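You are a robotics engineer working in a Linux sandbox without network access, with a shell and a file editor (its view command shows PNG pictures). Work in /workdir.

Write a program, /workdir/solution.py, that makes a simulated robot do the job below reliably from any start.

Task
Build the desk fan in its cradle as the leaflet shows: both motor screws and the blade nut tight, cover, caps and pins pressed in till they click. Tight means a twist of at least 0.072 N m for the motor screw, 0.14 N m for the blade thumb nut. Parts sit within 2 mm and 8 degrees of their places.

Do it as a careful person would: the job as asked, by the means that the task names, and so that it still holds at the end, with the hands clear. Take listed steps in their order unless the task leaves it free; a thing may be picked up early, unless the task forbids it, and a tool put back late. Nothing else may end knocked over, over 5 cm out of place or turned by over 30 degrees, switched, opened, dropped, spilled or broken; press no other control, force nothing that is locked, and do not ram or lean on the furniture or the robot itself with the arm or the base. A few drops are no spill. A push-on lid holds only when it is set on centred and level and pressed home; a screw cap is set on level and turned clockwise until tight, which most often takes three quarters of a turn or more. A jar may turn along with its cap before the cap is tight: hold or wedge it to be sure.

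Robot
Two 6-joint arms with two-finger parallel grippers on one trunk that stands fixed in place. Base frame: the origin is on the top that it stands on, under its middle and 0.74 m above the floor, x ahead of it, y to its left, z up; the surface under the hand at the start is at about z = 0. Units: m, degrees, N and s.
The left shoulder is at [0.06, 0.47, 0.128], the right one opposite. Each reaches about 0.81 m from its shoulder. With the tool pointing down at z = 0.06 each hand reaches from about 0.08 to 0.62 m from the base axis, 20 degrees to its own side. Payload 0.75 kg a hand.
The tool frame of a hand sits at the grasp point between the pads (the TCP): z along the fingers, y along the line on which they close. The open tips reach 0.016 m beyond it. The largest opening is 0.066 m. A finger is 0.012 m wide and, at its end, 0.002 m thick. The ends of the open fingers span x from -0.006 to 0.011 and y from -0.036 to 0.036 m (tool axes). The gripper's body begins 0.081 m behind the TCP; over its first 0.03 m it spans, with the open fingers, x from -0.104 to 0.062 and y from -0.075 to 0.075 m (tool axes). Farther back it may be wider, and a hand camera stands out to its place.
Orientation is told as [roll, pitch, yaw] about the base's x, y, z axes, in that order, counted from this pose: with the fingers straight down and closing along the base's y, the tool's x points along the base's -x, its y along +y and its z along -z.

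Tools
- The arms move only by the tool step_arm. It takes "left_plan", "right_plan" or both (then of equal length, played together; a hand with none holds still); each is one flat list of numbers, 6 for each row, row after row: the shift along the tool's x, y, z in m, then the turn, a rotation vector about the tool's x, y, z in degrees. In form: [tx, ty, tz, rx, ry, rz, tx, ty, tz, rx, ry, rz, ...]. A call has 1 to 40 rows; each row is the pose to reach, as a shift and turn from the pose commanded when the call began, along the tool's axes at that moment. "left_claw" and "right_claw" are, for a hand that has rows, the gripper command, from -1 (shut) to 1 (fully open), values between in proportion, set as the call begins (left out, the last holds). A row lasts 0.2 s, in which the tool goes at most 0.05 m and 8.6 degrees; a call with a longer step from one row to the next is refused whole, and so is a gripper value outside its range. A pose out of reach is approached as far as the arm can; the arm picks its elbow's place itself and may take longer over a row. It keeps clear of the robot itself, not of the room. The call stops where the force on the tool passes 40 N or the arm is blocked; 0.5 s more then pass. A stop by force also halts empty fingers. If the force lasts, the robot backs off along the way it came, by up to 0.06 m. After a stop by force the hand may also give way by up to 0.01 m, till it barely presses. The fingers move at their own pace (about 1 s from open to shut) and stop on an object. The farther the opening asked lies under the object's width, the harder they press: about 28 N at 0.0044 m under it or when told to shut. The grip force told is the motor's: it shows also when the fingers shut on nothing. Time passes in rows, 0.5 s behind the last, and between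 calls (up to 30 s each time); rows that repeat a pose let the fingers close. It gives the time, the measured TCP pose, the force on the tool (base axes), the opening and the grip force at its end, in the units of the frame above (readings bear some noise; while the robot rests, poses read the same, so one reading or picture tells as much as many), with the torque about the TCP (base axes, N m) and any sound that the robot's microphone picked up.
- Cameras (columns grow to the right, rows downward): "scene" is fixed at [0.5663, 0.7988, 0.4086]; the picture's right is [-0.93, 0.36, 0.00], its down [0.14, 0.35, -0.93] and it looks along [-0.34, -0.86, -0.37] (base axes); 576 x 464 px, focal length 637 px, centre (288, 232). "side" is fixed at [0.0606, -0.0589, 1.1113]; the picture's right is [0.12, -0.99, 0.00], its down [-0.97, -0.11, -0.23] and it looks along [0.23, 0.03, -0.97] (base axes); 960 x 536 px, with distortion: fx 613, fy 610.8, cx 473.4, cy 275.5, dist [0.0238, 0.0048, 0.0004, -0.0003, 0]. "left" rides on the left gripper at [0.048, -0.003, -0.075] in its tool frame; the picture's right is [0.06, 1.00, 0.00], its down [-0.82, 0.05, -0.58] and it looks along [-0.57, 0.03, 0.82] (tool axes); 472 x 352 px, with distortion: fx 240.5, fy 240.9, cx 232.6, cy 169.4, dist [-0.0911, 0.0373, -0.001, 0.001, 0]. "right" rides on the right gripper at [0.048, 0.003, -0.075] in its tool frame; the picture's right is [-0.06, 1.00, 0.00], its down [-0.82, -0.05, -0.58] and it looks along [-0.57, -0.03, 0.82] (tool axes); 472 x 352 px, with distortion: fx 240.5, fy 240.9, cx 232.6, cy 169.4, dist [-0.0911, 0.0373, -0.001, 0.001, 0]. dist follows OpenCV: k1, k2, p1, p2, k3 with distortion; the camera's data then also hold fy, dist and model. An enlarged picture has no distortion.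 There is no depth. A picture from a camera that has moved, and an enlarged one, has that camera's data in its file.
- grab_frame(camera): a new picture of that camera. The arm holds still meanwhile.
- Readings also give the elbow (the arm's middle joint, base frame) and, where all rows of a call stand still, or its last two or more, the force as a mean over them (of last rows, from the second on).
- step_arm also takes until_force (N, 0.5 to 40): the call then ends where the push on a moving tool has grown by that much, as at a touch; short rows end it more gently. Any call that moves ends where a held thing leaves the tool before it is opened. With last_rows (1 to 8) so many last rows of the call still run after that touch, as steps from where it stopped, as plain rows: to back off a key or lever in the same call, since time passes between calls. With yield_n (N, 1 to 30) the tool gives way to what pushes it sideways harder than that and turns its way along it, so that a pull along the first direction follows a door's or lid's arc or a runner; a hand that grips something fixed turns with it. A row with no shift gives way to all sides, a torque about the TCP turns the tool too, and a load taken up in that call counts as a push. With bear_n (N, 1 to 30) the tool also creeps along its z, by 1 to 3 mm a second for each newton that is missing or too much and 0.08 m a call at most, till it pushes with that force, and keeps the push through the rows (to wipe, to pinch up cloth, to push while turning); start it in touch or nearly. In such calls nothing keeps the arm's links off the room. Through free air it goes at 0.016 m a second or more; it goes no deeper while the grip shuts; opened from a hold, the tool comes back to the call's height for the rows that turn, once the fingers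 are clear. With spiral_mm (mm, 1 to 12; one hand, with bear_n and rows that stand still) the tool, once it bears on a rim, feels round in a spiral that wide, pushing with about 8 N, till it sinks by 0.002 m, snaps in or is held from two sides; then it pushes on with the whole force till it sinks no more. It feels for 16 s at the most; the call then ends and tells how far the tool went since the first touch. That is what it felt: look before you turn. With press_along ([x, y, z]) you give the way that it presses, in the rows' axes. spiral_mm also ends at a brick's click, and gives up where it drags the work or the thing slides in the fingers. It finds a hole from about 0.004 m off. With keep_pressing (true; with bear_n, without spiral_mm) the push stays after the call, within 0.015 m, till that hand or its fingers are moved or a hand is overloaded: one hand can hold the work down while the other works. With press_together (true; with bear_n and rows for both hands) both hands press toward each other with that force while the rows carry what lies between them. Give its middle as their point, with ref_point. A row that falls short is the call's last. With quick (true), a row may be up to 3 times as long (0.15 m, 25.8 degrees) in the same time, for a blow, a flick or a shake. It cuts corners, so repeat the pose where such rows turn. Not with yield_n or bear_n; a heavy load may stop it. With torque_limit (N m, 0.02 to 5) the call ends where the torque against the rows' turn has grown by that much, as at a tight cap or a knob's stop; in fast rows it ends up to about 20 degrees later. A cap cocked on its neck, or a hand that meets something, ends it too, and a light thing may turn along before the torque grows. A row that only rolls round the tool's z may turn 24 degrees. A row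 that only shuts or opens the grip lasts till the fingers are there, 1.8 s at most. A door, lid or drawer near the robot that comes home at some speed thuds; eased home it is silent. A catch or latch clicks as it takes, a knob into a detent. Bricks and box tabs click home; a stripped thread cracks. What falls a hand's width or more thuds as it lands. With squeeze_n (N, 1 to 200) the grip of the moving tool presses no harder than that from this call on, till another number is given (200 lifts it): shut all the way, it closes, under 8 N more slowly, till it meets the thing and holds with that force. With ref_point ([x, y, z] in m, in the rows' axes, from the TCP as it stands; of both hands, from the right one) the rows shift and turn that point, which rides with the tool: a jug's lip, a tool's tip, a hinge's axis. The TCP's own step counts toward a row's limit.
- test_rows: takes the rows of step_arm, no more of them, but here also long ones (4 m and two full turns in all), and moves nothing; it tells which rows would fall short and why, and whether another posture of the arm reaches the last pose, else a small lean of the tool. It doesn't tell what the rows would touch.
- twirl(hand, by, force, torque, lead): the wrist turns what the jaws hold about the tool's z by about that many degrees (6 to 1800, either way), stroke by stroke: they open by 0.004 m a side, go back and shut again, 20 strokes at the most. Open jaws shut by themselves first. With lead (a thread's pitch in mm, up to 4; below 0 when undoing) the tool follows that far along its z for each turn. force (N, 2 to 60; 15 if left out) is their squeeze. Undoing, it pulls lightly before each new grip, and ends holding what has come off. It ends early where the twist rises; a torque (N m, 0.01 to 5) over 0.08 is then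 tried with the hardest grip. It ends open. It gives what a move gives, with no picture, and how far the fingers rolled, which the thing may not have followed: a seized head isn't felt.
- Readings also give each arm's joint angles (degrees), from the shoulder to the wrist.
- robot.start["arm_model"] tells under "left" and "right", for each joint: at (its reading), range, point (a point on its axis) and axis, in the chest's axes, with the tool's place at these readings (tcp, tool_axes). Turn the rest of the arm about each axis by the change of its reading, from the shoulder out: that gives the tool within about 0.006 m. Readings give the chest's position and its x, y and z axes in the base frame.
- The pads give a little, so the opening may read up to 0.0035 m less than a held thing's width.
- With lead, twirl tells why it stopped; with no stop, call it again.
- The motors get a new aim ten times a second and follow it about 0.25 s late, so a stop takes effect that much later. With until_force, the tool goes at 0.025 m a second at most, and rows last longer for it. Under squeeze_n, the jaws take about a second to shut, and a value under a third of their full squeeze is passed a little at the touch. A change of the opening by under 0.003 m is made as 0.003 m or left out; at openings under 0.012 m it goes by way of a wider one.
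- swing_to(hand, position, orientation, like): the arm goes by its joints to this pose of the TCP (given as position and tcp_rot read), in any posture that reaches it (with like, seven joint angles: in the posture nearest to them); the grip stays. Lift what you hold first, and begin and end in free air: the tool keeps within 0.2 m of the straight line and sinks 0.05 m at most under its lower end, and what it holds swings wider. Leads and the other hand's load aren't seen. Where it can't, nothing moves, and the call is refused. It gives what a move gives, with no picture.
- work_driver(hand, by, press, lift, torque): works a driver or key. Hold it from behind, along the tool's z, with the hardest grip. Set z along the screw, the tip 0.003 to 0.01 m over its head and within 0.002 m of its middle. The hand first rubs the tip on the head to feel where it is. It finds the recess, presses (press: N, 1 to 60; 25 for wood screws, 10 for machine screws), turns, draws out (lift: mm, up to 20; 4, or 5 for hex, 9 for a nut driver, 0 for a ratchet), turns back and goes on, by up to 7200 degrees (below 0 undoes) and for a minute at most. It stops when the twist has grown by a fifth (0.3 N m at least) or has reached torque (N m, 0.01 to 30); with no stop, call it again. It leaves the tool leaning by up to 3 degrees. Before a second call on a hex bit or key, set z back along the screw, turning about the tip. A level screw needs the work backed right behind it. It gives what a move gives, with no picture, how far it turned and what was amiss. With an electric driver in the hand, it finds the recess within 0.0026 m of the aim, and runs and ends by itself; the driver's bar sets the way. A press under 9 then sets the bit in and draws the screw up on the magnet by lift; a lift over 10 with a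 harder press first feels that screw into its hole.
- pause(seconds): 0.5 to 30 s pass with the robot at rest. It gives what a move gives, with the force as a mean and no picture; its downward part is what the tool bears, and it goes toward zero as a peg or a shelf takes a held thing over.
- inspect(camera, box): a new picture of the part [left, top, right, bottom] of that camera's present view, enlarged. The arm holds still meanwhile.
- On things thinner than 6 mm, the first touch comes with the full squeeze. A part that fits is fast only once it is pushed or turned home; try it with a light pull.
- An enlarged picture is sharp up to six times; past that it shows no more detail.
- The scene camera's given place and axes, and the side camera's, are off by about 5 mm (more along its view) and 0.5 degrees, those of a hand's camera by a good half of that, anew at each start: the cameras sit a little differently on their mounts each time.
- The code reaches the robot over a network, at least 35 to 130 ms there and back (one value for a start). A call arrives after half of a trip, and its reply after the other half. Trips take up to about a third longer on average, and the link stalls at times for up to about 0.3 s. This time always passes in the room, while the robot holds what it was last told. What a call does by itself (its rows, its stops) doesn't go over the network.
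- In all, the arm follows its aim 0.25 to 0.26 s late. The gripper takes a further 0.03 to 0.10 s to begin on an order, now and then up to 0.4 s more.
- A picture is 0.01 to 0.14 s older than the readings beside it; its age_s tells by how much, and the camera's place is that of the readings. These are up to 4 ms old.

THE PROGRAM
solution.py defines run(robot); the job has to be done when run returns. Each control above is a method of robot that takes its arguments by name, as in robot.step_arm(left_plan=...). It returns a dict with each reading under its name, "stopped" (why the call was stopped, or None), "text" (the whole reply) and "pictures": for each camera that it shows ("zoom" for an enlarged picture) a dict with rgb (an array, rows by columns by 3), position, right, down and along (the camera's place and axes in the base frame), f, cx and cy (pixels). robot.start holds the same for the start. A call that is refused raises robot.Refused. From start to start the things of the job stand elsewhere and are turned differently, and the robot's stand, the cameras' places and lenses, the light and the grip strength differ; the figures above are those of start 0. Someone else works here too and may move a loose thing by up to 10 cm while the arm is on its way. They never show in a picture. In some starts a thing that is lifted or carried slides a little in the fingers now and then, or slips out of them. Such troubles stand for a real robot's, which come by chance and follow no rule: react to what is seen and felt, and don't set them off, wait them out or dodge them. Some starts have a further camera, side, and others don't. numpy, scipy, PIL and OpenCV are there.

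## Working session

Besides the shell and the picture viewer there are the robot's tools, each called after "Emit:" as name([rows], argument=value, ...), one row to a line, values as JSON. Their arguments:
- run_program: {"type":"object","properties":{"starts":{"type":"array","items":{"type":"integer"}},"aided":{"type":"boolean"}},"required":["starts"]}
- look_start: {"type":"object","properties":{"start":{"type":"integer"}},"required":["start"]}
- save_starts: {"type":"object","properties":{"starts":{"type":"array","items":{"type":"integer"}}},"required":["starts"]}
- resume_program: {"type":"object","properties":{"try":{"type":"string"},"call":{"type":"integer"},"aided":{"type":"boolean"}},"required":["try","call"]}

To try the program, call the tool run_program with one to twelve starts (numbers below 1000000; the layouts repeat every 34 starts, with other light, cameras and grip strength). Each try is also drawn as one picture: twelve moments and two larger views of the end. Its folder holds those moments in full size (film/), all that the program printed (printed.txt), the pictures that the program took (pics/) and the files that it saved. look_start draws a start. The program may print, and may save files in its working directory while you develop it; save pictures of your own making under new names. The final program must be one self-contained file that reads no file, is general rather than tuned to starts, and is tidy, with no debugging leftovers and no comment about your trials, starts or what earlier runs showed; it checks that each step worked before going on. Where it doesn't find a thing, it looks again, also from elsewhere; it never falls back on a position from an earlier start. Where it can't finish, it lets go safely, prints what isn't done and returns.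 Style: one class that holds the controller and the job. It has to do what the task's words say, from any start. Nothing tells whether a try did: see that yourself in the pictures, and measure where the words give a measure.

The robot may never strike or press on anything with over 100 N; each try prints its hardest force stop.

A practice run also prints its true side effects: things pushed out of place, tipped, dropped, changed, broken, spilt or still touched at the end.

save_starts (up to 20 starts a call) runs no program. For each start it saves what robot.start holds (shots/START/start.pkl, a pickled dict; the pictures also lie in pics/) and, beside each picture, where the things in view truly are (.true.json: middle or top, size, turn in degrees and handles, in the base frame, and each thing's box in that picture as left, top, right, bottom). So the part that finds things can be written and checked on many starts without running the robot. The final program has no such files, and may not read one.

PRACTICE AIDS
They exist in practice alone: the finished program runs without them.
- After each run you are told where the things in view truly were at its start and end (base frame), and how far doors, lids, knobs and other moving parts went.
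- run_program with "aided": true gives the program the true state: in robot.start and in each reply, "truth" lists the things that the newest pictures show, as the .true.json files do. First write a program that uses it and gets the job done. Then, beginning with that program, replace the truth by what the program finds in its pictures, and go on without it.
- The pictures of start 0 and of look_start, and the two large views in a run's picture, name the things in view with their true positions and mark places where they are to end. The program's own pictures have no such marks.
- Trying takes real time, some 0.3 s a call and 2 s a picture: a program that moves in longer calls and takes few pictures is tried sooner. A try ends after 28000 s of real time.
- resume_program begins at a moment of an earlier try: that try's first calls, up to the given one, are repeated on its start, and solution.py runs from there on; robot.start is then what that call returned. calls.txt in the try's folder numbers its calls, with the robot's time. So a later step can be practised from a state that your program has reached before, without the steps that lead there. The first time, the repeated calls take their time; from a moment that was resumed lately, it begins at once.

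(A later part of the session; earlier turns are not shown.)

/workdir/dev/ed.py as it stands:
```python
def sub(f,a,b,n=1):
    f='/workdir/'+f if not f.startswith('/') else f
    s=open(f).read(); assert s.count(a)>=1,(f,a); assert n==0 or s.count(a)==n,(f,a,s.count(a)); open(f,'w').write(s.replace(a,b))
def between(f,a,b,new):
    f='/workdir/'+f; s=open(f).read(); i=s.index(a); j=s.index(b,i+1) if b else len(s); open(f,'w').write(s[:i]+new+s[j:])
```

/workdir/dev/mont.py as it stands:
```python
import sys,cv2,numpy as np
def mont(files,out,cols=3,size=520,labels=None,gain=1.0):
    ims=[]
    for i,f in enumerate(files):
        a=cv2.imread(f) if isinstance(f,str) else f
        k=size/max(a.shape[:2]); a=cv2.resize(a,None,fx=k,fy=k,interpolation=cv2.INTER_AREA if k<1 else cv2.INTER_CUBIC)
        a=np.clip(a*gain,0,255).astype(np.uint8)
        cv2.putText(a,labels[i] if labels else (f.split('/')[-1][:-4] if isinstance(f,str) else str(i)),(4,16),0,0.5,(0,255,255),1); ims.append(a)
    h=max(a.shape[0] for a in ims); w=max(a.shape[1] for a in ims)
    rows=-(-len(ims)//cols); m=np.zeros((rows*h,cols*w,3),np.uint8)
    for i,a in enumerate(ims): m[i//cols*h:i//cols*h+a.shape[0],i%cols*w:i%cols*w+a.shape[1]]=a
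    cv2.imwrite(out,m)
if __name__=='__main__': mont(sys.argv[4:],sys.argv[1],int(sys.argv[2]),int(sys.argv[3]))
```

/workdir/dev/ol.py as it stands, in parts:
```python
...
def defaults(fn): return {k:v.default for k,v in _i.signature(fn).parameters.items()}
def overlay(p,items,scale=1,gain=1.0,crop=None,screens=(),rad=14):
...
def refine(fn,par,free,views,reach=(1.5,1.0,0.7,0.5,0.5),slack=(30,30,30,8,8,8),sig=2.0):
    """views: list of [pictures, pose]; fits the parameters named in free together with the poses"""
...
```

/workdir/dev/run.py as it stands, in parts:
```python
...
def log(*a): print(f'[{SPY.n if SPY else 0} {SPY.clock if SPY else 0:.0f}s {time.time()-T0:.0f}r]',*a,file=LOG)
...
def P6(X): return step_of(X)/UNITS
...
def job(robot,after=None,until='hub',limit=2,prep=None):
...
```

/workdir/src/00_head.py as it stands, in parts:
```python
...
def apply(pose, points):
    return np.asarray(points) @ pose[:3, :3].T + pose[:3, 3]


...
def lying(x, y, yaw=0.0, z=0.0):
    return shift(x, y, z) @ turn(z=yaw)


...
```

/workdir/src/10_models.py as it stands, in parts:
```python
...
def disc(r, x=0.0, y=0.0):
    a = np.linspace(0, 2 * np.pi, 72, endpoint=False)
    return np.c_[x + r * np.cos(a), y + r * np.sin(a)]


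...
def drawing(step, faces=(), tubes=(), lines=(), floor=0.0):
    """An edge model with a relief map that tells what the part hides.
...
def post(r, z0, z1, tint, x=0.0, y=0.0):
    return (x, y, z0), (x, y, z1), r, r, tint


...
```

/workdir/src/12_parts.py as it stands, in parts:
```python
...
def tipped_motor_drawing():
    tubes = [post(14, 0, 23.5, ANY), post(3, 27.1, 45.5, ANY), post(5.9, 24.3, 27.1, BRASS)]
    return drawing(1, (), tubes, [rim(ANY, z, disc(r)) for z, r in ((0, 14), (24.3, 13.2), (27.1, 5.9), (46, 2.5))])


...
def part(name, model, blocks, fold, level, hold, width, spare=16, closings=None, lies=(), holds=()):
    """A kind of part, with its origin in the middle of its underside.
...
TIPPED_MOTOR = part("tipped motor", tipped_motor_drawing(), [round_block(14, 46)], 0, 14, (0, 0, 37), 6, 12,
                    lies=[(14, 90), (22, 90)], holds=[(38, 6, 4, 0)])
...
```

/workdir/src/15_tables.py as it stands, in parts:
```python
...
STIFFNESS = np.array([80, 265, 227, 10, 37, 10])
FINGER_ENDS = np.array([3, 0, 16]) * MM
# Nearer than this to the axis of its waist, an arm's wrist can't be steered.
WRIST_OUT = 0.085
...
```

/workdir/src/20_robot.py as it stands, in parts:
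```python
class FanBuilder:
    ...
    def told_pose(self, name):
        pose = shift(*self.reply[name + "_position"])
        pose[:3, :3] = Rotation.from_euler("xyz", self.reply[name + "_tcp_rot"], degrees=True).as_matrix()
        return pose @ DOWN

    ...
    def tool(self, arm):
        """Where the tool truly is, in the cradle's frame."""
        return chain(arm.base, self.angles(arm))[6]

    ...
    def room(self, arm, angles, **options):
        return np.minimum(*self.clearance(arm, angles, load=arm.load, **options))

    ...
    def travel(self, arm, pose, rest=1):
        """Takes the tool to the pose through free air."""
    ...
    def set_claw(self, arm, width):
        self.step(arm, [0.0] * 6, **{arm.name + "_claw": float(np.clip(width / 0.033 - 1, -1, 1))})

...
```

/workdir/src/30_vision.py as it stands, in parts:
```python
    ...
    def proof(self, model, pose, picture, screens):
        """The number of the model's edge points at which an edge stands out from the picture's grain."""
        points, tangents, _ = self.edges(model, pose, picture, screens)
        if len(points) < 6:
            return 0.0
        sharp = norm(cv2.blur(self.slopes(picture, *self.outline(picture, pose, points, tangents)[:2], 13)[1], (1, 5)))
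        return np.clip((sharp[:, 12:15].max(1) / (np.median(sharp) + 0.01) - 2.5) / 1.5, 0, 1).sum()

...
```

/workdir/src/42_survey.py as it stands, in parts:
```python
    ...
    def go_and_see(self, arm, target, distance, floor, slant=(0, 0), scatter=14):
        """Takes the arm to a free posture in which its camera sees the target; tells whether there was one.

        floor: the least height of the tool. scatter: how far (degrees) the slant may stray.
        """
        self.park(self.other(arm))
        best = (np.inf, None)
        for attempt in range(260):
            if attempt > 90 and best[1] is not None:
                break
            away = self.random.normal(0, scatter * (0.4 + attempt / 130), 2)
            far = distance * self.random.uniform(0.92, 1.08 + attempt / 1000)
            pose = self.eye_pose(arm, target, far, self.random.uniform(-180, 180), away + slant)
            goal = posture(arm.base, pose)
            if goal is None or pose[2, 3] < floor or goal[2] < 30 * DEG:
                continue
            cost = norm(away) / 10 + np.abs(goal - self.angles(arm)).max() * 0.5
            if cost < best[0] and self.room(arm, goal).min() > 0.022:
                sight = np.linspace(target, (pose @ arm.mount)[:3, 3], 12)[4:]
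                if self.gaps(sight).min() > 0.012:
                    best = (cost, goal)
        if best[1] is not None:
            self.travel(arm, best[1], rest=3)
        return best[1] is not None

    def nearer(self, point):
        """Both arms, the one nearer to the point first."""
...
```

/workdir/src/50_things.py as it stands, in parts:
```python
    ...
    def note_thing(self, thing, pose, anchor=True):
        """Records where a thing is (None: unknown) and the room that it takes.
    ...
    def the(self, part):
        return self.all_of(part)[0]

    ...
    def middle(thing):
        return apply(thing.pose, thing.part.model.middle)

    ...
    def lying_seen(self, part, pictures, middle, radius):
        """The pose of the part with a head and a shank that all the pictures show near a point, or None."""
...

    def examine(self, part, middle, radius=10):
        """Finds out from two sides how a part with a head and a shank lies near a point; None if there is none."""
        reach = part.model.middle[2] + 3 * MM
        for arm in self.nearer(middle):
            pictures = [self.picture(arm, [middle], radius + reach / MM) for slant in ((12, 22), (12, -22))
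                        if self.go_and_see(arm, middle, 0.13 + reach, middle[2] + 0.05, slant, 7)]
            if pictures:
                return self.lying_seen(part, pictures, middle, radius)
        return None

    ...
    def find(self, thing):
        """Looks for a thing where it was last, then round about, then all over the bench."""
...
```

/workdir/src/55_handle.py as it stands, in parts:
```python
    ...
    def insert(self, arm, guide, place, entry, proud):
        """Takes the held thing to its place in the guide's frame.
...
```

View /workdir/v/a.png

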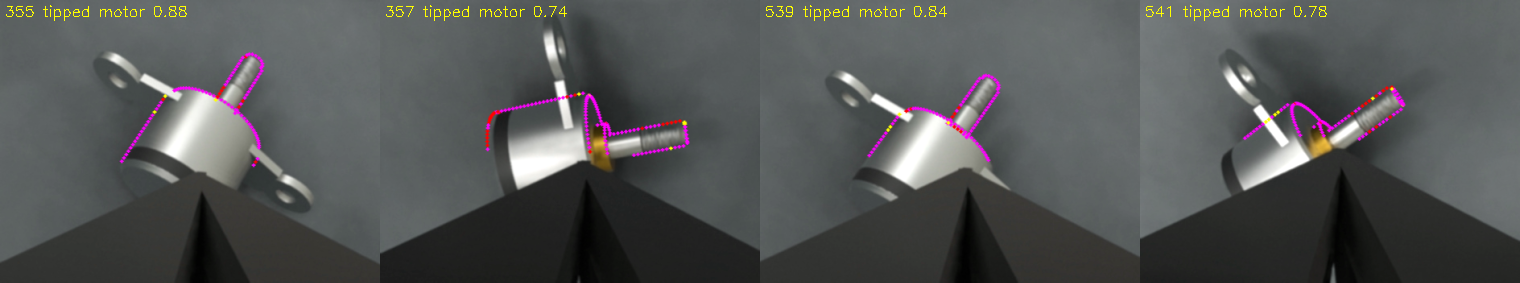

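```bash
cd /workdir/dev; cat ol.py | cut -c1-220; cat see.py | cut -c1-200
```

```text
"""offline helpers for the world-frame code"""
import sys; sys.path.insert(0,'/workdir/dev')
import run
from run import *
from mont import mont
from scipy.spatial import cKDTree
import inspect as _i
B=FanBuilder.__new__(FanBuilder)
def ck(name):
    b=FanBuilder.__new__(FanBuilder); b.__dict__.update(pickle.load(open(f'/workdir/ck/{name}.pkl','rb'))[1]); return b
def defaults(fn): return {k:v.default for k,v in _i.signature(fn).parameters.items()}
def overlay(p,items,scale=1,gain=1.0,crop=None,screens=(),rad=14):
    im=cv2.resize(np.clip(p.image*gain,0,255).astype(np.uint8)[:,:,::-1],None,fx=scale,fy=scale,interpolation=cv2.INTER_CUBIC).copy(); al=[]
    for m,X in items:
        P,D,W=B.edges(m,X,p,screens)
        if not len(P): continue
        u,n,s=B.outline(p,X,P,D); o,c=B.match(p,u,n,W,np.maximum(0.7e-3*s,1.5)); al.append(u)
        for a,oo,cc,ss in zip(u,o,c,s):
            ok=cc>2.5 and abs(oo)<3*np.hypot(.25,.08e-3*ss)
            cv2.circle(im,tuple(np.round(((a+.5)*scale-.5)*16).astype(int)),rad,(255,0,255) if ok else (0,0,255) if cc>2.5 else (0,255,255),-1,cv2.LINE_AA,4)
    if crop is not None and al:
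        u=np.vstack(al)*scale; lo=np.maximum(u.min(0)-crop,0).astype(int); hi=(u.max(0)+crop).astype(int); im=im[lo[1]:hi[1],lo[0]:hi[0]]
    return im.copy()
def rgb(p,gain=1): return np.clip(p.image*gain,0,255).astype(np.uint8)[:,:,::-1].copy()
def refine(fn,par,free,views,reach=(1.5,1.0,0.7,0.5,0.5),slack=(30,30,30,8,8,8),sig=2.0):
    """views: list of [pictures, pose]; fits the parameters named in free together with the poses"""
    par=dict(par); p0=np.array([par[k] for k in free],float)
    for rc in reach:
        m=fn(**par); ms=[fn(**dict(par,**{k:par[k]+1e-3})) for k in free]
        H=np.eye(len(free))/sig**2; g=(p0-[par[k] for k in free])/sig**2
        for v in views:
            r=B.fit(m,v[0],v[1],slack,rc); v[1]=r.pose; v[2:]=[r]
            A=[];b=[];w=[]
            for p in v[0]:
                P,D,W=B.edges(m,v[1],p)
                if not len(P): continue
                u,n,s=B.outline(p,v[1],P,D); o,c=B.match(p,u,n,W,np.maximum(rc*1e-3*s,1.5))
                cols=[]
                for m2 in ms:
                    P2,_,_=B.edges(m2,v[1],p); d,i=cKDTree(P2).query(P)
                    u2=B.project(p,apply(v[1],P2[i]))[0]; cols.append(np.where(d<2e-5,((u2-u)*n).sum(1)/s*1e6,0))
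                for k in range(6):
                    e=np.zeros(6); e[k]=1e-6; u2=B.project(p,apply(v[1]@motion(e),P))[0]; cols.append(((u2-u)*n).sum(1)/s*1e6)
                A.append(np.array(cols).T); b.append(o/s*1e3); nz=np.hypot(.25/s*1e3,.08)
                w.append(np.clip((c-1)/4,0,1)*np.clip(1-(o/s*1e3/np.maximum(rc,4*nz))**2,0,1)**2/(3*nz)**2)
            if not A: continue
            A=np.vstack(A);b=np.concatenate(b);w=np.concatenate(w); N=A.T@(A*w[:,None]); r=A.T@(w*b); k=len(free)
            N[k:,k:]+=np.diag(1/(np.array(slack)*np.r_[1,1,1,[17.45]*3])**2)
            S=N[:k,k:]@np.linalg.inv(N[k:,k:]); H+=N[:k,:k]-S@N[k:,:k]; g=g+r[:k]-S@r[k:]
        d=np.linalg.solve(H,g)
        for k,x in zip(free,d): par[k]+=float(x)
    sd=np.sqrt(np.diag(np.linalg.inv(H)))
    print(', '.join(f'{k}={par[k]:.2f}({s:.2f})' for k,s in zip(free,sd)),'| share',[round(float(v[2].share),2) for v in views])
    return par
def unpack(p): p.image=p.image.astype(np.float32); return p
def closeups(name,starts=(0,5)):
    return [(t,unpack(p)) for S in starts for t,p in pickle.load(open(f'/workdir/data/close{S}.pkl','rb')) if name in t['name']]
def survey(S): return [unpack(p) for p in pickle.load(open(f'/workdir/data/sv{S}.pkl','rb'))]
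def rect(p,X,z,xr,yr,s=0.15,grid=10,gain=1.0):
    xs=np.arange(xr[0],xr[1],s); ys=np.arange(yr[1],yr[0],-s)
    G=np.stack(np.meshgrid(xs,ys),-1); P=np.concatenate([G,np.full(G.shape[:2]+(1,),z)],-1)/1000
    u=B.project(p,apply(X,P))[0].astype(np.float32)
    im=np.clip(cv2.remap(p.image,u,None,cv2.INTER_CUBIC)[:,:,::-1]*gain,0,255).astype(np.uint8).copy(); o=im.copy()
    if grid:
        for x in np.arange(np.ceil(xr[0]/grid)*grid,xr[1],grid):
            i=int(round((x-xr[0])/s)); cv2.line(o,(i,0),(i,len(ys)),(0,0,255),1); [cv2.putText(m,'%g'%x,(i+2,len(ys)-4),0,0.4,(0,255,255)) for m in(im,o)]
        for y in np.arange(np.ceil(yr[0]/grid)*grid,yr[1],grid):
            i=int(round((yr[1]-y)/s)); cv2.line(o,(0,i),(len(xs),i),(0,0,255),1); [cv2.putText(m,'%g'%y,(2,i-2),0,0.4,(0,255,255)) for m in(im,o)]
    return cv2.addWeighted(im,0.75,o,0.25,0)
def ray(p,u):
    C=inverse(p.view); return C[:3,3],unit(C[:3,:3]@np.r_[(np.array(u)-p.centre)/p.f,1])
def tri(*obs):
    A=np.zeros((3,3)); b=np.zeros(3)
    for p,u in obs:
        o,d=ray(p,u); M=np.eye(3)-np.outer(d,d); A+=M; b+=M@o
    return np.linalg.solve(A,b)
def bp(p,u,z):
    o,d=ray(p,u); return o+d*(z-o[2])/d[2]
def ck(name):
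    b=FanBuilder.__new__(FanBuilder); b.__dict__.update(load(f'/workdir/ck/{name}.pkl')[1]); return b
def rundir(r=None): return f'/workdir/runs/{r}' if r and os.path.isdir(f'/workdir/runs/{r}') else sorted(glob.glob(f'/workdir/runs/{r or ""}*'))[-1]
def pic(n,r=None):
    p=load(f'{rundir(r)}/p/{int(n):04d}.pkl'); p.image=cv2.imdecode(p.image,1).astype(np.float32); return p
def shown(p,gain=1.2,raw=False):
    im=rgb(p,gain)
    if not raw:
        for n,(r,sc,g) in p.fits.items():
            o=overlay(p,[(MODELS[n],r.pose)],gain=gain,screens=sc,rad=28); m=(o!=rgb(p,gain)).any(2); im[m]=o[m]
    return im
def world(S):
    """an offline builder on a saved start, with the things from the truth"""
    from truths import truth
    st=pickle.load(open(f'/workdir/shots/{S}/start.pkl','rb')); b=FanBuilder(SimpleNamespace(start=st)); off=truth(S)[1]
    for a in b.arms:
        a.errors[:2]=-off[:2]-(-.293,.02); a.base,a.zeros,a.mount=b.geometry(a,a.errors); a.read=PARKED*(a.side,1,1,1,1,1)
    b.note_stands(); run.START=S; things_from_truth(b); return b
KEYS=dict(housing=HOUSING,eared=MOTOR,rotor=ROTOR,nut=NUT,pack=BATTERY,board=BOARD,cover=COVER,wheel=WHEEL,guard=GUARD,pin=PIN,hub=HUB)
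def true_at(S,P):
    from truths import truth
    k=next(k for k,p in KEYS.items() if p is P); return [t for t in truth(S)[0] if k in t['name']]
DATA=(0,5,7,10,12,18,21,1,6,9)
def mosaic(P,z,xr=(-330,420),yr=(-600,600),cell=2.0):
    xs=np.arange(xr[1],xr[0],-cell); ys=np.arange(yr[1],yr[0],-cell)
    G=np.stack(np.meshgrid(xs,ys,indexing='ij'),-1); Q=np.concatenate([G,np.full(G.shape[:2]+(1,),z)],-1)*MM
    out=np.zeros(G.shape[:2]+(3,),np.uint8); best=np.zeros(G.shape[:2])
    for p in P:
        u,d=B.project(p,Q); h,w=p.image.shape[:2]; C=inverse(p.view)[:3,3]
        ok=(u[...,0]>1)&(u[...,1]>1)&(u[...,0]<w-2)&(u[...,1]<h-2)&(d>.02)
        ok[ok]=~B.behind_fingers(p,Q[ok]); v=ok*unit(C-Q)[...,2]
        im=cv2.remap(cv2.GaussianBlur(p.image,(0,0),max(.3,cell*MM*p.f/C[2]*.35)),u.astype(np.float32),None,cv2.INTER_LINEAR); m=v>best; out[m]=np.clip(im[m][:,::-1],0,255); best[m]=v[m]
    return out,lambda x,y:(int(round((yr[1]-y)/cell)),int(round((xr[1]-x)/cell)))
def draw_blocks(im,px,blocks,col=(0,0,255)):
    for x,y,yaw,a,b_,r,top in blocks:
        Q=apply(lying(x,y,yaw),np.c_[oblong(-a,a,-b_,b_,r),np.zeros(76)]); cv2.polylines(im,[np.array([px(*q[:2]) for q in Q],np.int32)],True,col,1)
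def surveyed(S):
    b=world(S); b.things=b.things[:1]; b.blocks={k:v for k,v in b.blocks.items() if not k[-1].isdigit() or 'driver' in k}; P=survey(S)
    Q=[p for p in P if inverse(p.view)[0,3]>0.02 and abs(inverse(p.view)[1,3])<.33]; b.note_leaflet(Q); return b,P
def staged(S):
    """offline builder with the leaflet and the pins as they were seen"""
    b=world(S); P=survey(S); b.note_leaflet([p for p in P if inverse(p.view)[0,3]>0.02 and abs(inverse(p.view)[1,3])<.33])
    f=f'/workdir/data/pinposes{S}.pkl'
    if not os.path.exists(f):
        if os.path.exists(f'/workdir/data/pins{S}.pkl'): X=[(t['w'],B.pin_seen([unpack(p) for p in ps[:2]],t['w'],9)) for t,ps in pickle.load(open(f'/workdir/data/pins{S}.pkl','rb'))]
        else: X=[(t['w'],B.pin_fits(b.views_of(t['w'],P)[0],t['w'],4,[(t['w'][2]/MM,t['tilt'])])[0].pose) for t in true_at(S,PIN)]
        pickle.dump([x if x is None else shift(*w-apply(x,(0,0,.016)))@x for w,x in X],open(f,'wb'))
    for t,X in zip([t for t in b.things if t.part is PIN],pickle.load(open(f,'rb'))):
        if X is not None: b.note_thing(t,X)
    return b
def why(b,t,grasps=None,n=2):
    rows=[]
    for a in b.arms:
        for k,g in enumerate(grasps or b.grasps(t)):
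            T=t.pose@g; Q=[posture(a.base,X) for X in (T,T@shift(z=-.05),raised(T,.025))]
            if any(q is None for q in Q): continue
            w=t.part.width+t.part.spare; body,fing=(x.min()/MM for x in b.clearance(a,Q,w,None,[t.name],True))
            rows.append((min(body-8,fing+.5),body,fing,a,Q,w,k,180-tilt(T)))
    out=[]
    for m,body,fing,a,Q,w,k,tl in sorted(rows,key=lambda r:-r[0])[:n]:
        c,r=b.balls(a,Q,w,None); nb=len(BODY); names=[x for x in b.blocks if x!=t.name]
        G=np.array([(b.gaps(c,blocks=b.blocks[x])-r).min(0) for x in names])
        out.append(f'{a.name[0]}{k} lean {tl:.0f} body {body:.0f} {names[G[:,1:nb].min(1).argmin()]} fing {fing:.1f} {names[G[:,nb:].min(1).argmin()]}')
    return f'{len(rows)} reach; '+' | '.join(out)
def panoramas(r,lo,hi):
    """the panoramas among the recorded pictures"""
    N=sorted(int(f[:-4]) for f in os.listdir(rundir(r)+'/p')); N=[n for n in N if lo<=n<=hi]; out=[]; i=0
    while i+3<len(N):
        if N[i+3]-N[i]==3:
            tiles=[pic(n,r) for n in N[i:i+4]]; b=FanBuilder.__new__(FanBuilder); b.snap=lambda *a:tiles.pop(0)
            out.append(b.panorama(SimpleNamespace(size=np.ones(2)))); out[-1].fits={}; i+=4
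        else: i+=1
    return out
def survey_of(r):
    """builder after the survey (without pins) and the survey's pictures"""
    import re
    S=int(r.split('start')[1]); L=open(rundir(r)+'/log.txt').read()
    lo=int(re.search(r'\[(\d+) .*===== finding the parts',L)[1]); hi=int(re.search(r'\[(\d+) .*detect housing',L)[1])
    b=ck(f'{S}_survey'); b.seen=[t.pose for t in b.all_of(PIN)]
    for t in b.all_of(PIN): b.note_thing(t,None)
    return b,panoramas(r,lo+1,hi)
SVY=(0,1,2,3,4,6,7,10,12,18,21,23)
def svy(S,pictures=True):
    d,P,ch,org,pins=load(f'/workdir/data/svy{S}.pkl'); b=FanBuilder.__new__(FanBuilder); b.__dict__.update(d)
    return b,[unpack(p) for p in P] if pictures else None,ch.astype(np.float32),org,pins
"""see.py RUN cols size n1 n2 a-b ... : montage of recorded pictures with their fits (suffix r: raw)"""
from ol import *
r=sys.argv[1] if sys.argv[1]!='.' else None; N=sorted(int(f[:-4]) for f in os.listdir(rundir(r)+'/p')); ims=[];L=[]
for a in sys.argv[4:]:
    raw=a.endswith('r'); a=a.rstrip('r'); lo,hi=map(int,a.split('-')) if '-' in a else (int(a),)*2
    for n in N:
        if lo<=n<=hi: p=pic(n,r); ims.append(shown(p,raw=raw)); L.append(f'{n} '+' '.join(f'{k} {v[0].share:.2f}' for k,v in p.fits.items()))
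mont(ims,'/workdir/v/a.png',int(sys.argv[2]),int(sys.argv[3]),L)
```

```bash
cd /workdir/dev; cat ed.py; python3 - <<'E'
from ed import *
sub('src/42_survey.py',"if cost < best[0] and self.room(arm, goal).min() > 0.022:","if cost < best[0] and self.room(arm, goal, width=OPEN).min() > 0.022:")
sub('src/42_survey.py',"""            self.travel(arm, best[1], rest=3)
        return""","""            self.travel(arm, best[1], rest=3)
            if arm.width < 0.05:
                self.set_claw(arm, OPEN)
        return""")
sub('src/15_tables.py',"FINGER_ENDS = np.array([3, 0, 16]) * MM\n","FINGER_ENDS, OPEN = np.array([3, 0, 16]) * MM, 66 * MM\n")
sub('src/20_robot.py',"np.clip(width / 0.033 - 1, -1, 1)","np.clip(2 * width / OPEN - 1, -1, 1)")
sub('src/50_things.py',"def examine(self, part, middle, radius=10):","def examine(self, part, middle):")
sub('src/50_things.py',"        reach = part.model.middle[2] + 3 * MM\n","        reach, radius = part.model.middle[2] + 3 * MM, max(part.radius / MM, 10)\n")
E
grep -n "go_and_see" /workdir/src/*.py
cat > /workdir/solution.py <<'E'
import sys; sys.path.insert(0,'/workdir/dev')
from run import *
import run as R
@guarded
def run(robot):
    def prep(b):
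        m=b.the(MOTOR); b.note_thing(m,lying(*np.array(b.tool(b.left)[:2,3]),0))
        for a in b.arms: a.aim=b.told_pose(a.name); a.adrift=True
        b.find(m); log('found',m.part.name,P6(m.pose))
        b.put(m, b.the(HOUSING), [(0,29,3)], 12.1, 3)
    job(robot,after='housing',until='housing',limit=3,prep=prep)
E
```

```text
def sub(f,a,b,n=1):
    f='/workdir/'+f if not f.startswith('/') else f
    s=open(f).read(); assert s.count(a)>=1,(f,a); assert n==0 or s.count(a)==n,(f,a,s.count(a)); open(f,'w').write(s.replace(a,b))
def between(f,a,b,new):
    f='/workdir/'+f; s=open(f).read(); i=s.index(a); j=s.index(b,i+1) if b else len(s); open(f,'w').write(s[:i]+new+s[j:])
/workdir/src/42_survey.py:4:    def go_and_see(self, arm, target, distance, floor, slant=(0, 0), scatter=14):
/workdir/src/42_survey.py:66:                if (y > 0) == (arm is self.left) and self.go_and_see(arm, (x, y, 0), 0.29, 0.12):
/workdir/src/50_things.py:90:            if self.go_and_see(arm, middle, 0.14 + thing.part.radius, middle[2] + 0.05, scatter=10):
/workdir/src/50_things.py:160:                        if self.go_and_see(arm, middle, 0.13 + reach, middle[2] + 0.05, slant, 7)]
/workdir/src/60_job.py:12:            self.go_and_see(arm, (0.19, 0, 0.03), 0.36, 0.15, (24, 10 * arm.side), 5)
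```

Emit:
resume_program(try="065_start6", call=347, aided=true)

```text
start 6: the program ran to its end; ended at 1062 s after 311 calls; force stops 0; side effects: none; picture: runs/067_start6/film.png
truly, at the start (base frame, m): desk fan housing middle [0.254, 0.204, 0.024], turned 21.0 degrees; eared motor middle [0.475, 0.242, 0.023], turned -55.0 degrees; fan rotor middle [0.552, -0.421, 0.005], turned 166.0 degrees; battery pack middle [0.518, 0.38, 0.009], turned -119.0 degrees; speed board middle [0.403, -0.409, 0.014], turned -91.0 degrees; front guard middle [0.335, -0.299, 0.014], turned 0.0 degrees; motor screw middle [0.45, 0.055, 0.03], turned 0.0 degrees; motor screw middle [0.45, 0.015, 0.03], turned 0.0 degrees; push pin middle [0.546, -0.361, 0.005], turned -104.0 degrees; push pin middle [0.266, -0.107, 0.013], turned -55.0 degrees; push pin middle [0.51, -0.306, 0.005], turned -153.0 degrees; push pin middle [0.48, 0.066, 0.007], turned 68.0 degrees; blade thumb nut middle [0.598, 0.221, 0.007], turned -79.0 degrees; battery cover middle [0.233, -0.463, 0.01], turned 126.0 degrees; speed wheel cap middle [0.444, -0.285, 0.007], turned -173.0 degrees; hub cap middle [0.12, -0.175, 0.005], turned 153.0 degrees
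truly, at the end (base frame, m): desk fan housing middle [0.318, -0.044, 0.032], turned 0.0 degrees; eared motor middle [0.318, -0.016, 0.034], turned 0.0 degrees; fan rotor middle [0.552, -0.421, 0.005], turned 166.0 degrees; battery pack middle [0.518, 0.38, 0.009], turned -119.0 degrees; speed board middle [0.403, -0.409, 0.014], turned -91.0 degrees; front guard middle [0.335, -0.299, 0.014], turned 0.0 degrees; motor screw middle [0.45, 0.055, 0.03], turned 0.0 degrees; motor screw middle [0.45, 0.015, 0.03], turned 0.0 degrees; push pin middle [0.546, -0.361, 0.005], turned -104.0 degrees; push pin middle [0.177, -0.001, 0.005], turned -94.0 degrees; push pin middle [0.51, -0.306, 0.005], turned -153.0 degrees; push pin middle [0.48, 0.066, 0.007], turned 68.0 degrees; blade thumb nut middle [0.598, 0.221, 0.007], turned -79.0 degrees; battery cover middle [0.233, -0.463, 0.01], turned 126.0 degrees; speed wheel cap middle [0.444, -0.285, 0.007], turned -173.0 degrees; hub cap middle [0.12, -0.175, 0.005], turned 153.0 degrees
truly, parts that move: way bar (green end pushed in: it drives in; red: o slides from -5 (shut) to 5 (open) mm: 5 at the start, 5 to 5 on the way, 5 at the end
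067_start6 last ck []
```

```bash
cd /workdir; dev/lq 067 70 | cut -c1-200
```

```text
[327 621s 0r] >> find motor 5
[331 626s 2r] locate motor 5 False share 0.02 ex 0.01 n 5 moved [-0.09  0.37  0.21 -0.01 -0.23 -0.38] ERR [-45.9 -64.2   9. ]
[333 627s 4r] locate motor 5 False share 0.02 ex 0.01 n 6 moved [ 0.09 -0.58 -0.77 -0.91 -1.55  1.24] ERR [-45.9 -64.2   9. ]
[337 635s 9r] examine [144. 233.  14.] -> None
[342 640s 14r] detect motor None
[346 648s 21r] examine [182. 282.  14.] -> None
[350 658s 27r] examine [172. 296.  14.] -> None
[354 667s 33r] examine [184. 295.  14.] -> tipped motor [191.5  295.84  14.  ] tilt 90 share 0.82 ex 0.54 n 207 moved
[354 667s 33r] found tipped motor [ 171.99  283.66   14.   -109.17  -31.3  -109.17]
[354 667s 33r] >> stand_up motor 5
[354 667s 33r] >> set_aside motor 5
[354 667s 41r] >> pick motor 5 left rough lean 10 at [171.99 283.66  14.  ]
[372 714s 61r] lower -2.5 off [-2.39  1.92 -0.07  0.01  0.11 -0.32] xy [-1.73  0.46]
[375 718s 62r] >> find motor 5
[380 726s 67r] examine [-146.  122.   14.] -> None
[385 733s 71r] detect motor None
[389 742s 78r] examine [-142.  122.   14.] -> None
[393 751s 83r] examine [-80.  90.  14.] -> None
[397 759s 87r] examine [-152.  135.   14.] -> None
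[401 769s 92r] examine [-137.  142.   14.] -> None
[421 782s 101r] detect motor None
[425 790s 107r] examine [-160.  120.   14.] -> None
[429 800s 112r] examine [-137.  137.   14.] -> None
[436 816s 119r] examine [-76.  11.  14.] -> None
[442 832s 125r] examine [-133.  118.   14.] -> None
[446 841s 130r] examine [-153.  142.   14.] -> None
[563 927s 173r] detect motor None
[567 939s 181r] examine [  94. -366.   14.] -> None
[571 950s 187r] examine [ 239. -343.   14.] -> None
[576 963s 193r] examine [-156.  136.   14.] -> None
[580 972s 198r] examine [-146.  125.   14.] -> tipped motor [-146.27  123.37   14.  ] tilt 90 share 0.82 ex 0.51 n 176 moved
[580 972s 199r] >> pick motor 5 left  lean 30 at [-143.05  146.14   14.  ]
[592 989s 204r] >> insert tipped motor [-140.  120.    0.    0.    0.  150.]
[600 1008s 212r] lower 0.3 off [ 1.37 -2.31  0.25  0.18 -0.29  0.52] xy [-0.03  2.69]
[606 1019s 215r] >> pick motor 5 left  lean 1 at [-141.84  124.31   -0.03]
[616 1034s 219r] settle 1.47
[619 1037s 220r] >> insert motor [ 0.48 29.18 11.    0.    0.   -0.03]
[633 1058s 229r] lower 0.4 off [ 0.05 -0.23  0.39  0.08  0.02 -0.01] xy [ 0.05 -0.23]
```

```bash
cd /workdir/dev; python3 see.py 067_start6 4 380 377-380 386-389 577-580 351-354
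```

```text
(no output)
```

View /workdir/v/a.png

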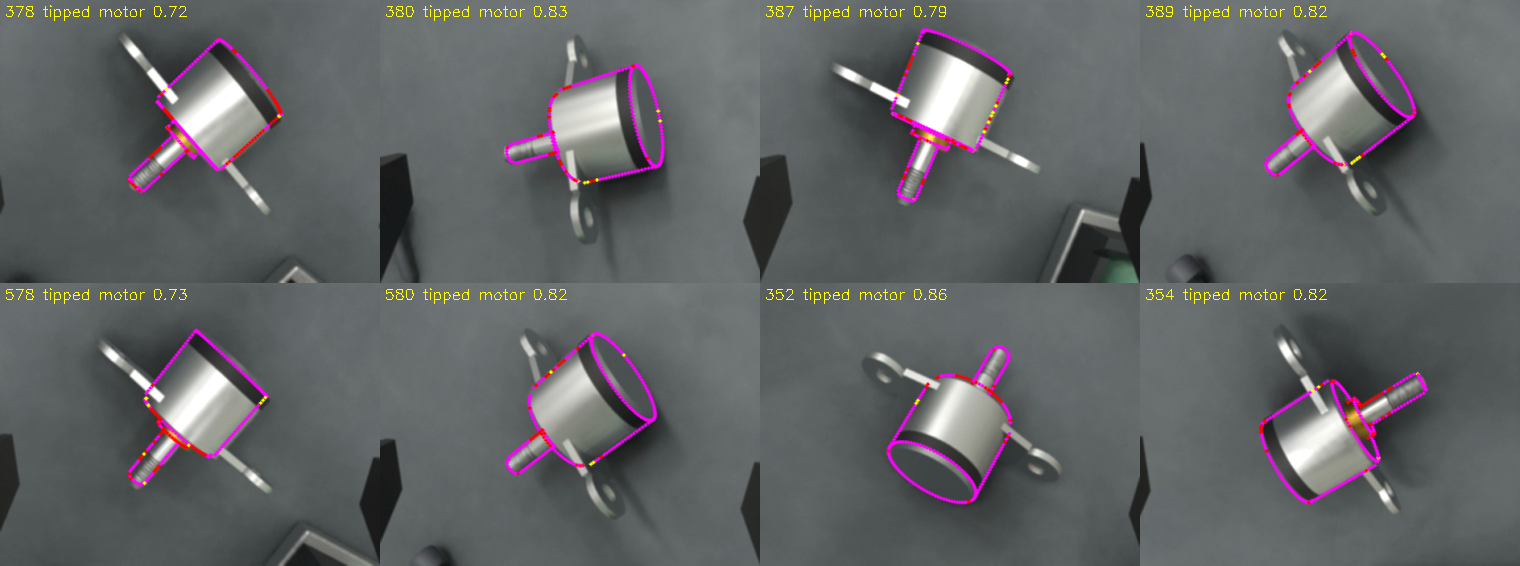

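```bash
cd /workdir/dev; ./py <<'E'
def fn(rb=14.,zb=23.5,zt=24.3,rt=13.2,rc=5.9,zc=27.1,rs=3.,zs=46.,re=2.5,r0=14.,zd=5.):
    tubes = [post(rb, 0.5, zb, ANY), post(rs, zc, 44.5, ANY), post(rc, zt, zc, BRASS)]
    return drawing(1, (), tubes, [rim(ANY, z, disc(r)) for z, r in ((0, r0), (zt, rt), (zc, rc), (zs, re),(zd,rb))])
V=[]
for n in (378,380,387,389,578,580,352,354,344,346,348,350,391,397,399,401):
    try: p=pic(n,'067')
    except Exception: continue
    r=p.fits.get('tipped motor')
    if r and r[0].share>.65: V.append([[p],r[0].pose])
print(len(V))
par=defaults(fn)
for _ in range(2): par=refine(fn,par,['zt','rt','rc','zc','rs','zs','re','r0','zd'],V,slack=(6,6,6,8,8,.01))
m=fn(**par)
print([round(v[2].exact,2) for v in V],[round(B.proof(m,v[1],v[0][0],())/v[2].shown,2) for v in V])
mont([overlay(v[0][0],[(m,v[1])],gain=1.2,crop=20,rad=18) for v in V[:8]],'/workdir/v/a.png',4,380)
E
```

```text
13
zt=23.62(0.04), rt=13.29(0.06), rc=5.79(0.06), zc=26.68(0.05), rs=2.97(0.02), zs=45.06(0.06), re=2.72(0.06), r0=13.98(0.03), zd=4.44(0.02) | share [0.78, 0.88, 0.77, 0.84, 0.85, 0.86, 0.92, 0.8, 0.9, 0.79, 0.79, 0.69, 0.88]
zt=22.86(0.03), rt=13.67(0.04), rc=5.61(0.06), zc=26.15(0.05), rs=3.01(0.02), zs=44.35(0.06), re=3.10(0.05), r0=14.11(0.03), zd=3.73(0.02) | share [0.77, 0.91, 0.84, 0.86, 0.82, 0.89, 0.9, 0.85, 0.87, 0.85, 0.87, 0.67, 0.91]
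[np.float64(0.44), np.float64(0.59), np.float64(0.55), np.float64(0.58), np.float64(0.53), np.float64(0.6), np.float64(0.62), np.float64(0.56), np.float64(0.55), np.float64(0.59), np.float64(0.59), np.float64(0.4), np.float64(0.6)] [np.float32(0.74), np.float32(0.85), np.float32(0.7), np.float32(0.85), np.float32(0.82), np.float32(0.89), np.float32(0.88), np.float32(0.71), np.float32(0.8), np.float32(0.81), np.float32(0.83), np.float32(0.64), np.float32(0.86)]
```

View /workdir/v/a.png

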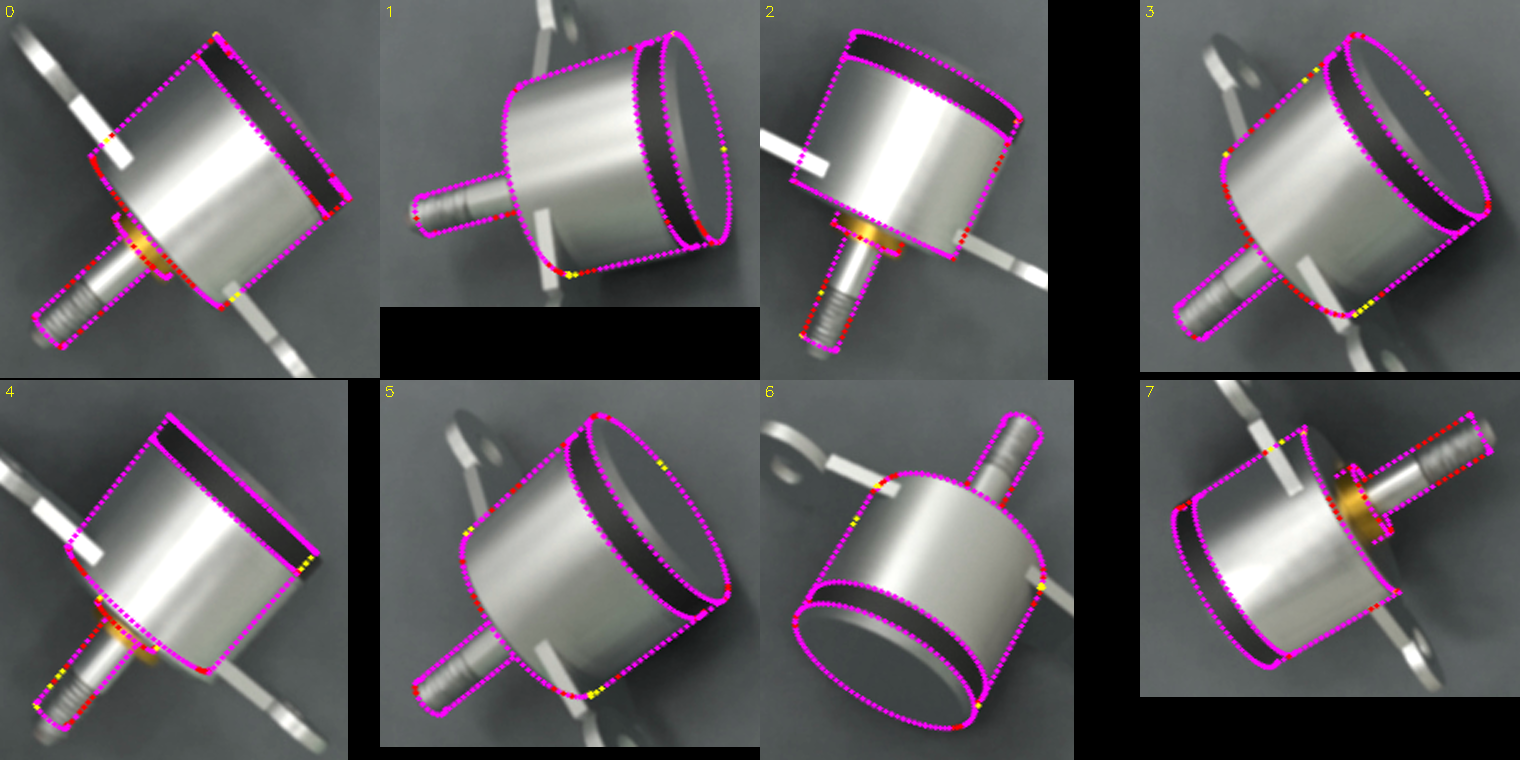

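```bash
cd /workdir/dev; python3 - <<'E'
from ed import *
between('src/12_parts.py','def tipped_motor_drawing():','def screw_drawing','''def tipped_motor_drawing():
    tubes = [post(14, 1.3, 23.7, ANY), post(3, 27.4, 45.5, ANY), post(5.7, 24.3, 27.4, BRASS)]
    return drawing(1, (), tubes, [rim(ANY, z, disc(r)) for z, r in ((1.3, 14.1), (5, 14), (24.2, 13.6), (27.4, 5.7), (45.5, 2.9))])


''')
E
./py <<'E'
b=ck('6_housing')
for a,c,m in ((378,380,(-146,122)),(387,389,(-142,122)),(395,397,(-152,135)),(399,401,(-137,142)),(344,346,(182,282)),(348,350,(172,296))):
    X=b.lying_seen(TIPPED_MOTOR,[pic(a,'067'),pic(c,'067')],np.array([*m,14])*MM,15)
    print(a,None if X is None else apply(X,TIPPED_MOTOR.model.middle)/MM)
E
cat /workdir/src/*.py > /workdir/solution.py; wc /workdir/solution.py
```

```text
378 [-146.36  123.9    14.  ]
387 [-146.61  123.89   14.  ]
395 [-146.32  123.8    14.  ]
399 None
344 [191.35 296.12  14.  ]
348 [191.14 295.92  14.  ]
  2039  13994 113464 /workdir/solution.py
```

Emit:
run_program(starts=[8])

```text
start 8: the program ran to its end; ended at 1775 s after 1135 calls; force stops 0; side effects: none; picture: runs/068_start8/film.png
truly, at the start (base frame, m): desk fan housing middle [0.235, 0.213, 0.024], turned -25.0 degrees; eared motor middle [0.422, 0.21, 0.023], turned -159.0 degrees; fan rotor middle [0.501, -0.493, 0.005], turned -25.0 degrees; battery pack middle [0.553, 0.31, 0.009], turned 102.0 degrees; speed board middle [0.39, -0.3, 0.014], turned 48.0 degrees; front guard middle [0.154, -0.231, 0.014], turned -39.0 degrees; motor screw middle [0.45, 0.055, 0.03], turned 0.0 degrees; push pin middle [0.437, 0.307, 0.005], turned 142.0 degrees; push pin middle [0.532, -0.294, 0.005], turned -130.0 degrees; push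 pin middle [0.462, -0.03, 0.011], turned 175.0 degrees; push pin middle [0.355, -0.042, 0.013], turned -121.0 degrees; blade thumb nut middle [0.499, 0.273, 0.007], turned -91.0 degrees; battery cover middle [0.265, -0.386, 0.01], turned -1.0 degrees; speed wheel cap middle [0.243, -0.453, 0.007], turned -9.0 degrees; hub cap middle [0.322, -0.232, 0.005], turned -62.0 degrees; electric cross screwdriver middle [0.312, 0.379, 0.159], turned 0.0 degrees
truly, at the end (base frame, m): desk fan housing middle [0.317, -0.045, 0.032], turned 0.0 degrees; eared motor middle [0.317, -0.016, 0.034], turned 179.0 degrees; fan rotor middle [0.316, -0.017, 0.043], turned 43.0 degrees; battery pack middle [0.288, -0.116, 0.055], turned 0.0 degrees; speed board middle [0.355, -0.117, 0.064], turned 180.0 degrees; front guard middle [0.317, -0.016, 0.063], turned 90.0 degrees; motor screw middle [0.343, -0.016, 0.028], turned 112.0 degrees; motor screw middle [0.291, -0.016, 0.028], turned -128.0 degrees; push pin middle [0.375, 0.042, 0.06], turned -45.0 degrees; push pin middle [0.259, 0.042, 0.061], turned -82.0 degrees; push pin middle [0.259, -0.074, 0.06], turned 111.0 degrees; push pin middle [0.375, -0.074, 0.06], turned -161.0 degrees; blade thumb nut middle [0.317, -0.016, 0.055], turned -93.0 degrees; battery cover middle [0.317, -0.115, 0.059], turned 0.0 degrees; speed wheel cap middle [0.355, -0.117, 0.075], turned -169.0 degrees; hub cap middle [0.317, -0.016, 0.077], turned -39.0 degrees
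truly, parts that move: way bar (green end pushed in: it drives in; red: o slides from -5 (shut) to 5 (open) mm: 5 at the start, 5 to 5 on the way, 5 at the end; electric cross screwdriver shaft turns from 0 (shut) to 360 (open) degrees: 0 at the start, -5121.4 to 0 on the way, -5121.4 at the end
984 s: stopped in row 17 (left hand): the held thing left the tool; the commanded pose is now the measured one
1589 s: the fingers can't get at the push pin
The fan is built.
```

```bash
cd /workdir; cp solution.py data/fallback1.py; cat > solution.py <<'E'
import sys; sys.path.insert(0,'/workdir/dev')
from run import *
import run as R
@guarded
def run(robot):
    job(robot,limit=8)
E
```

```text
(no output)
```

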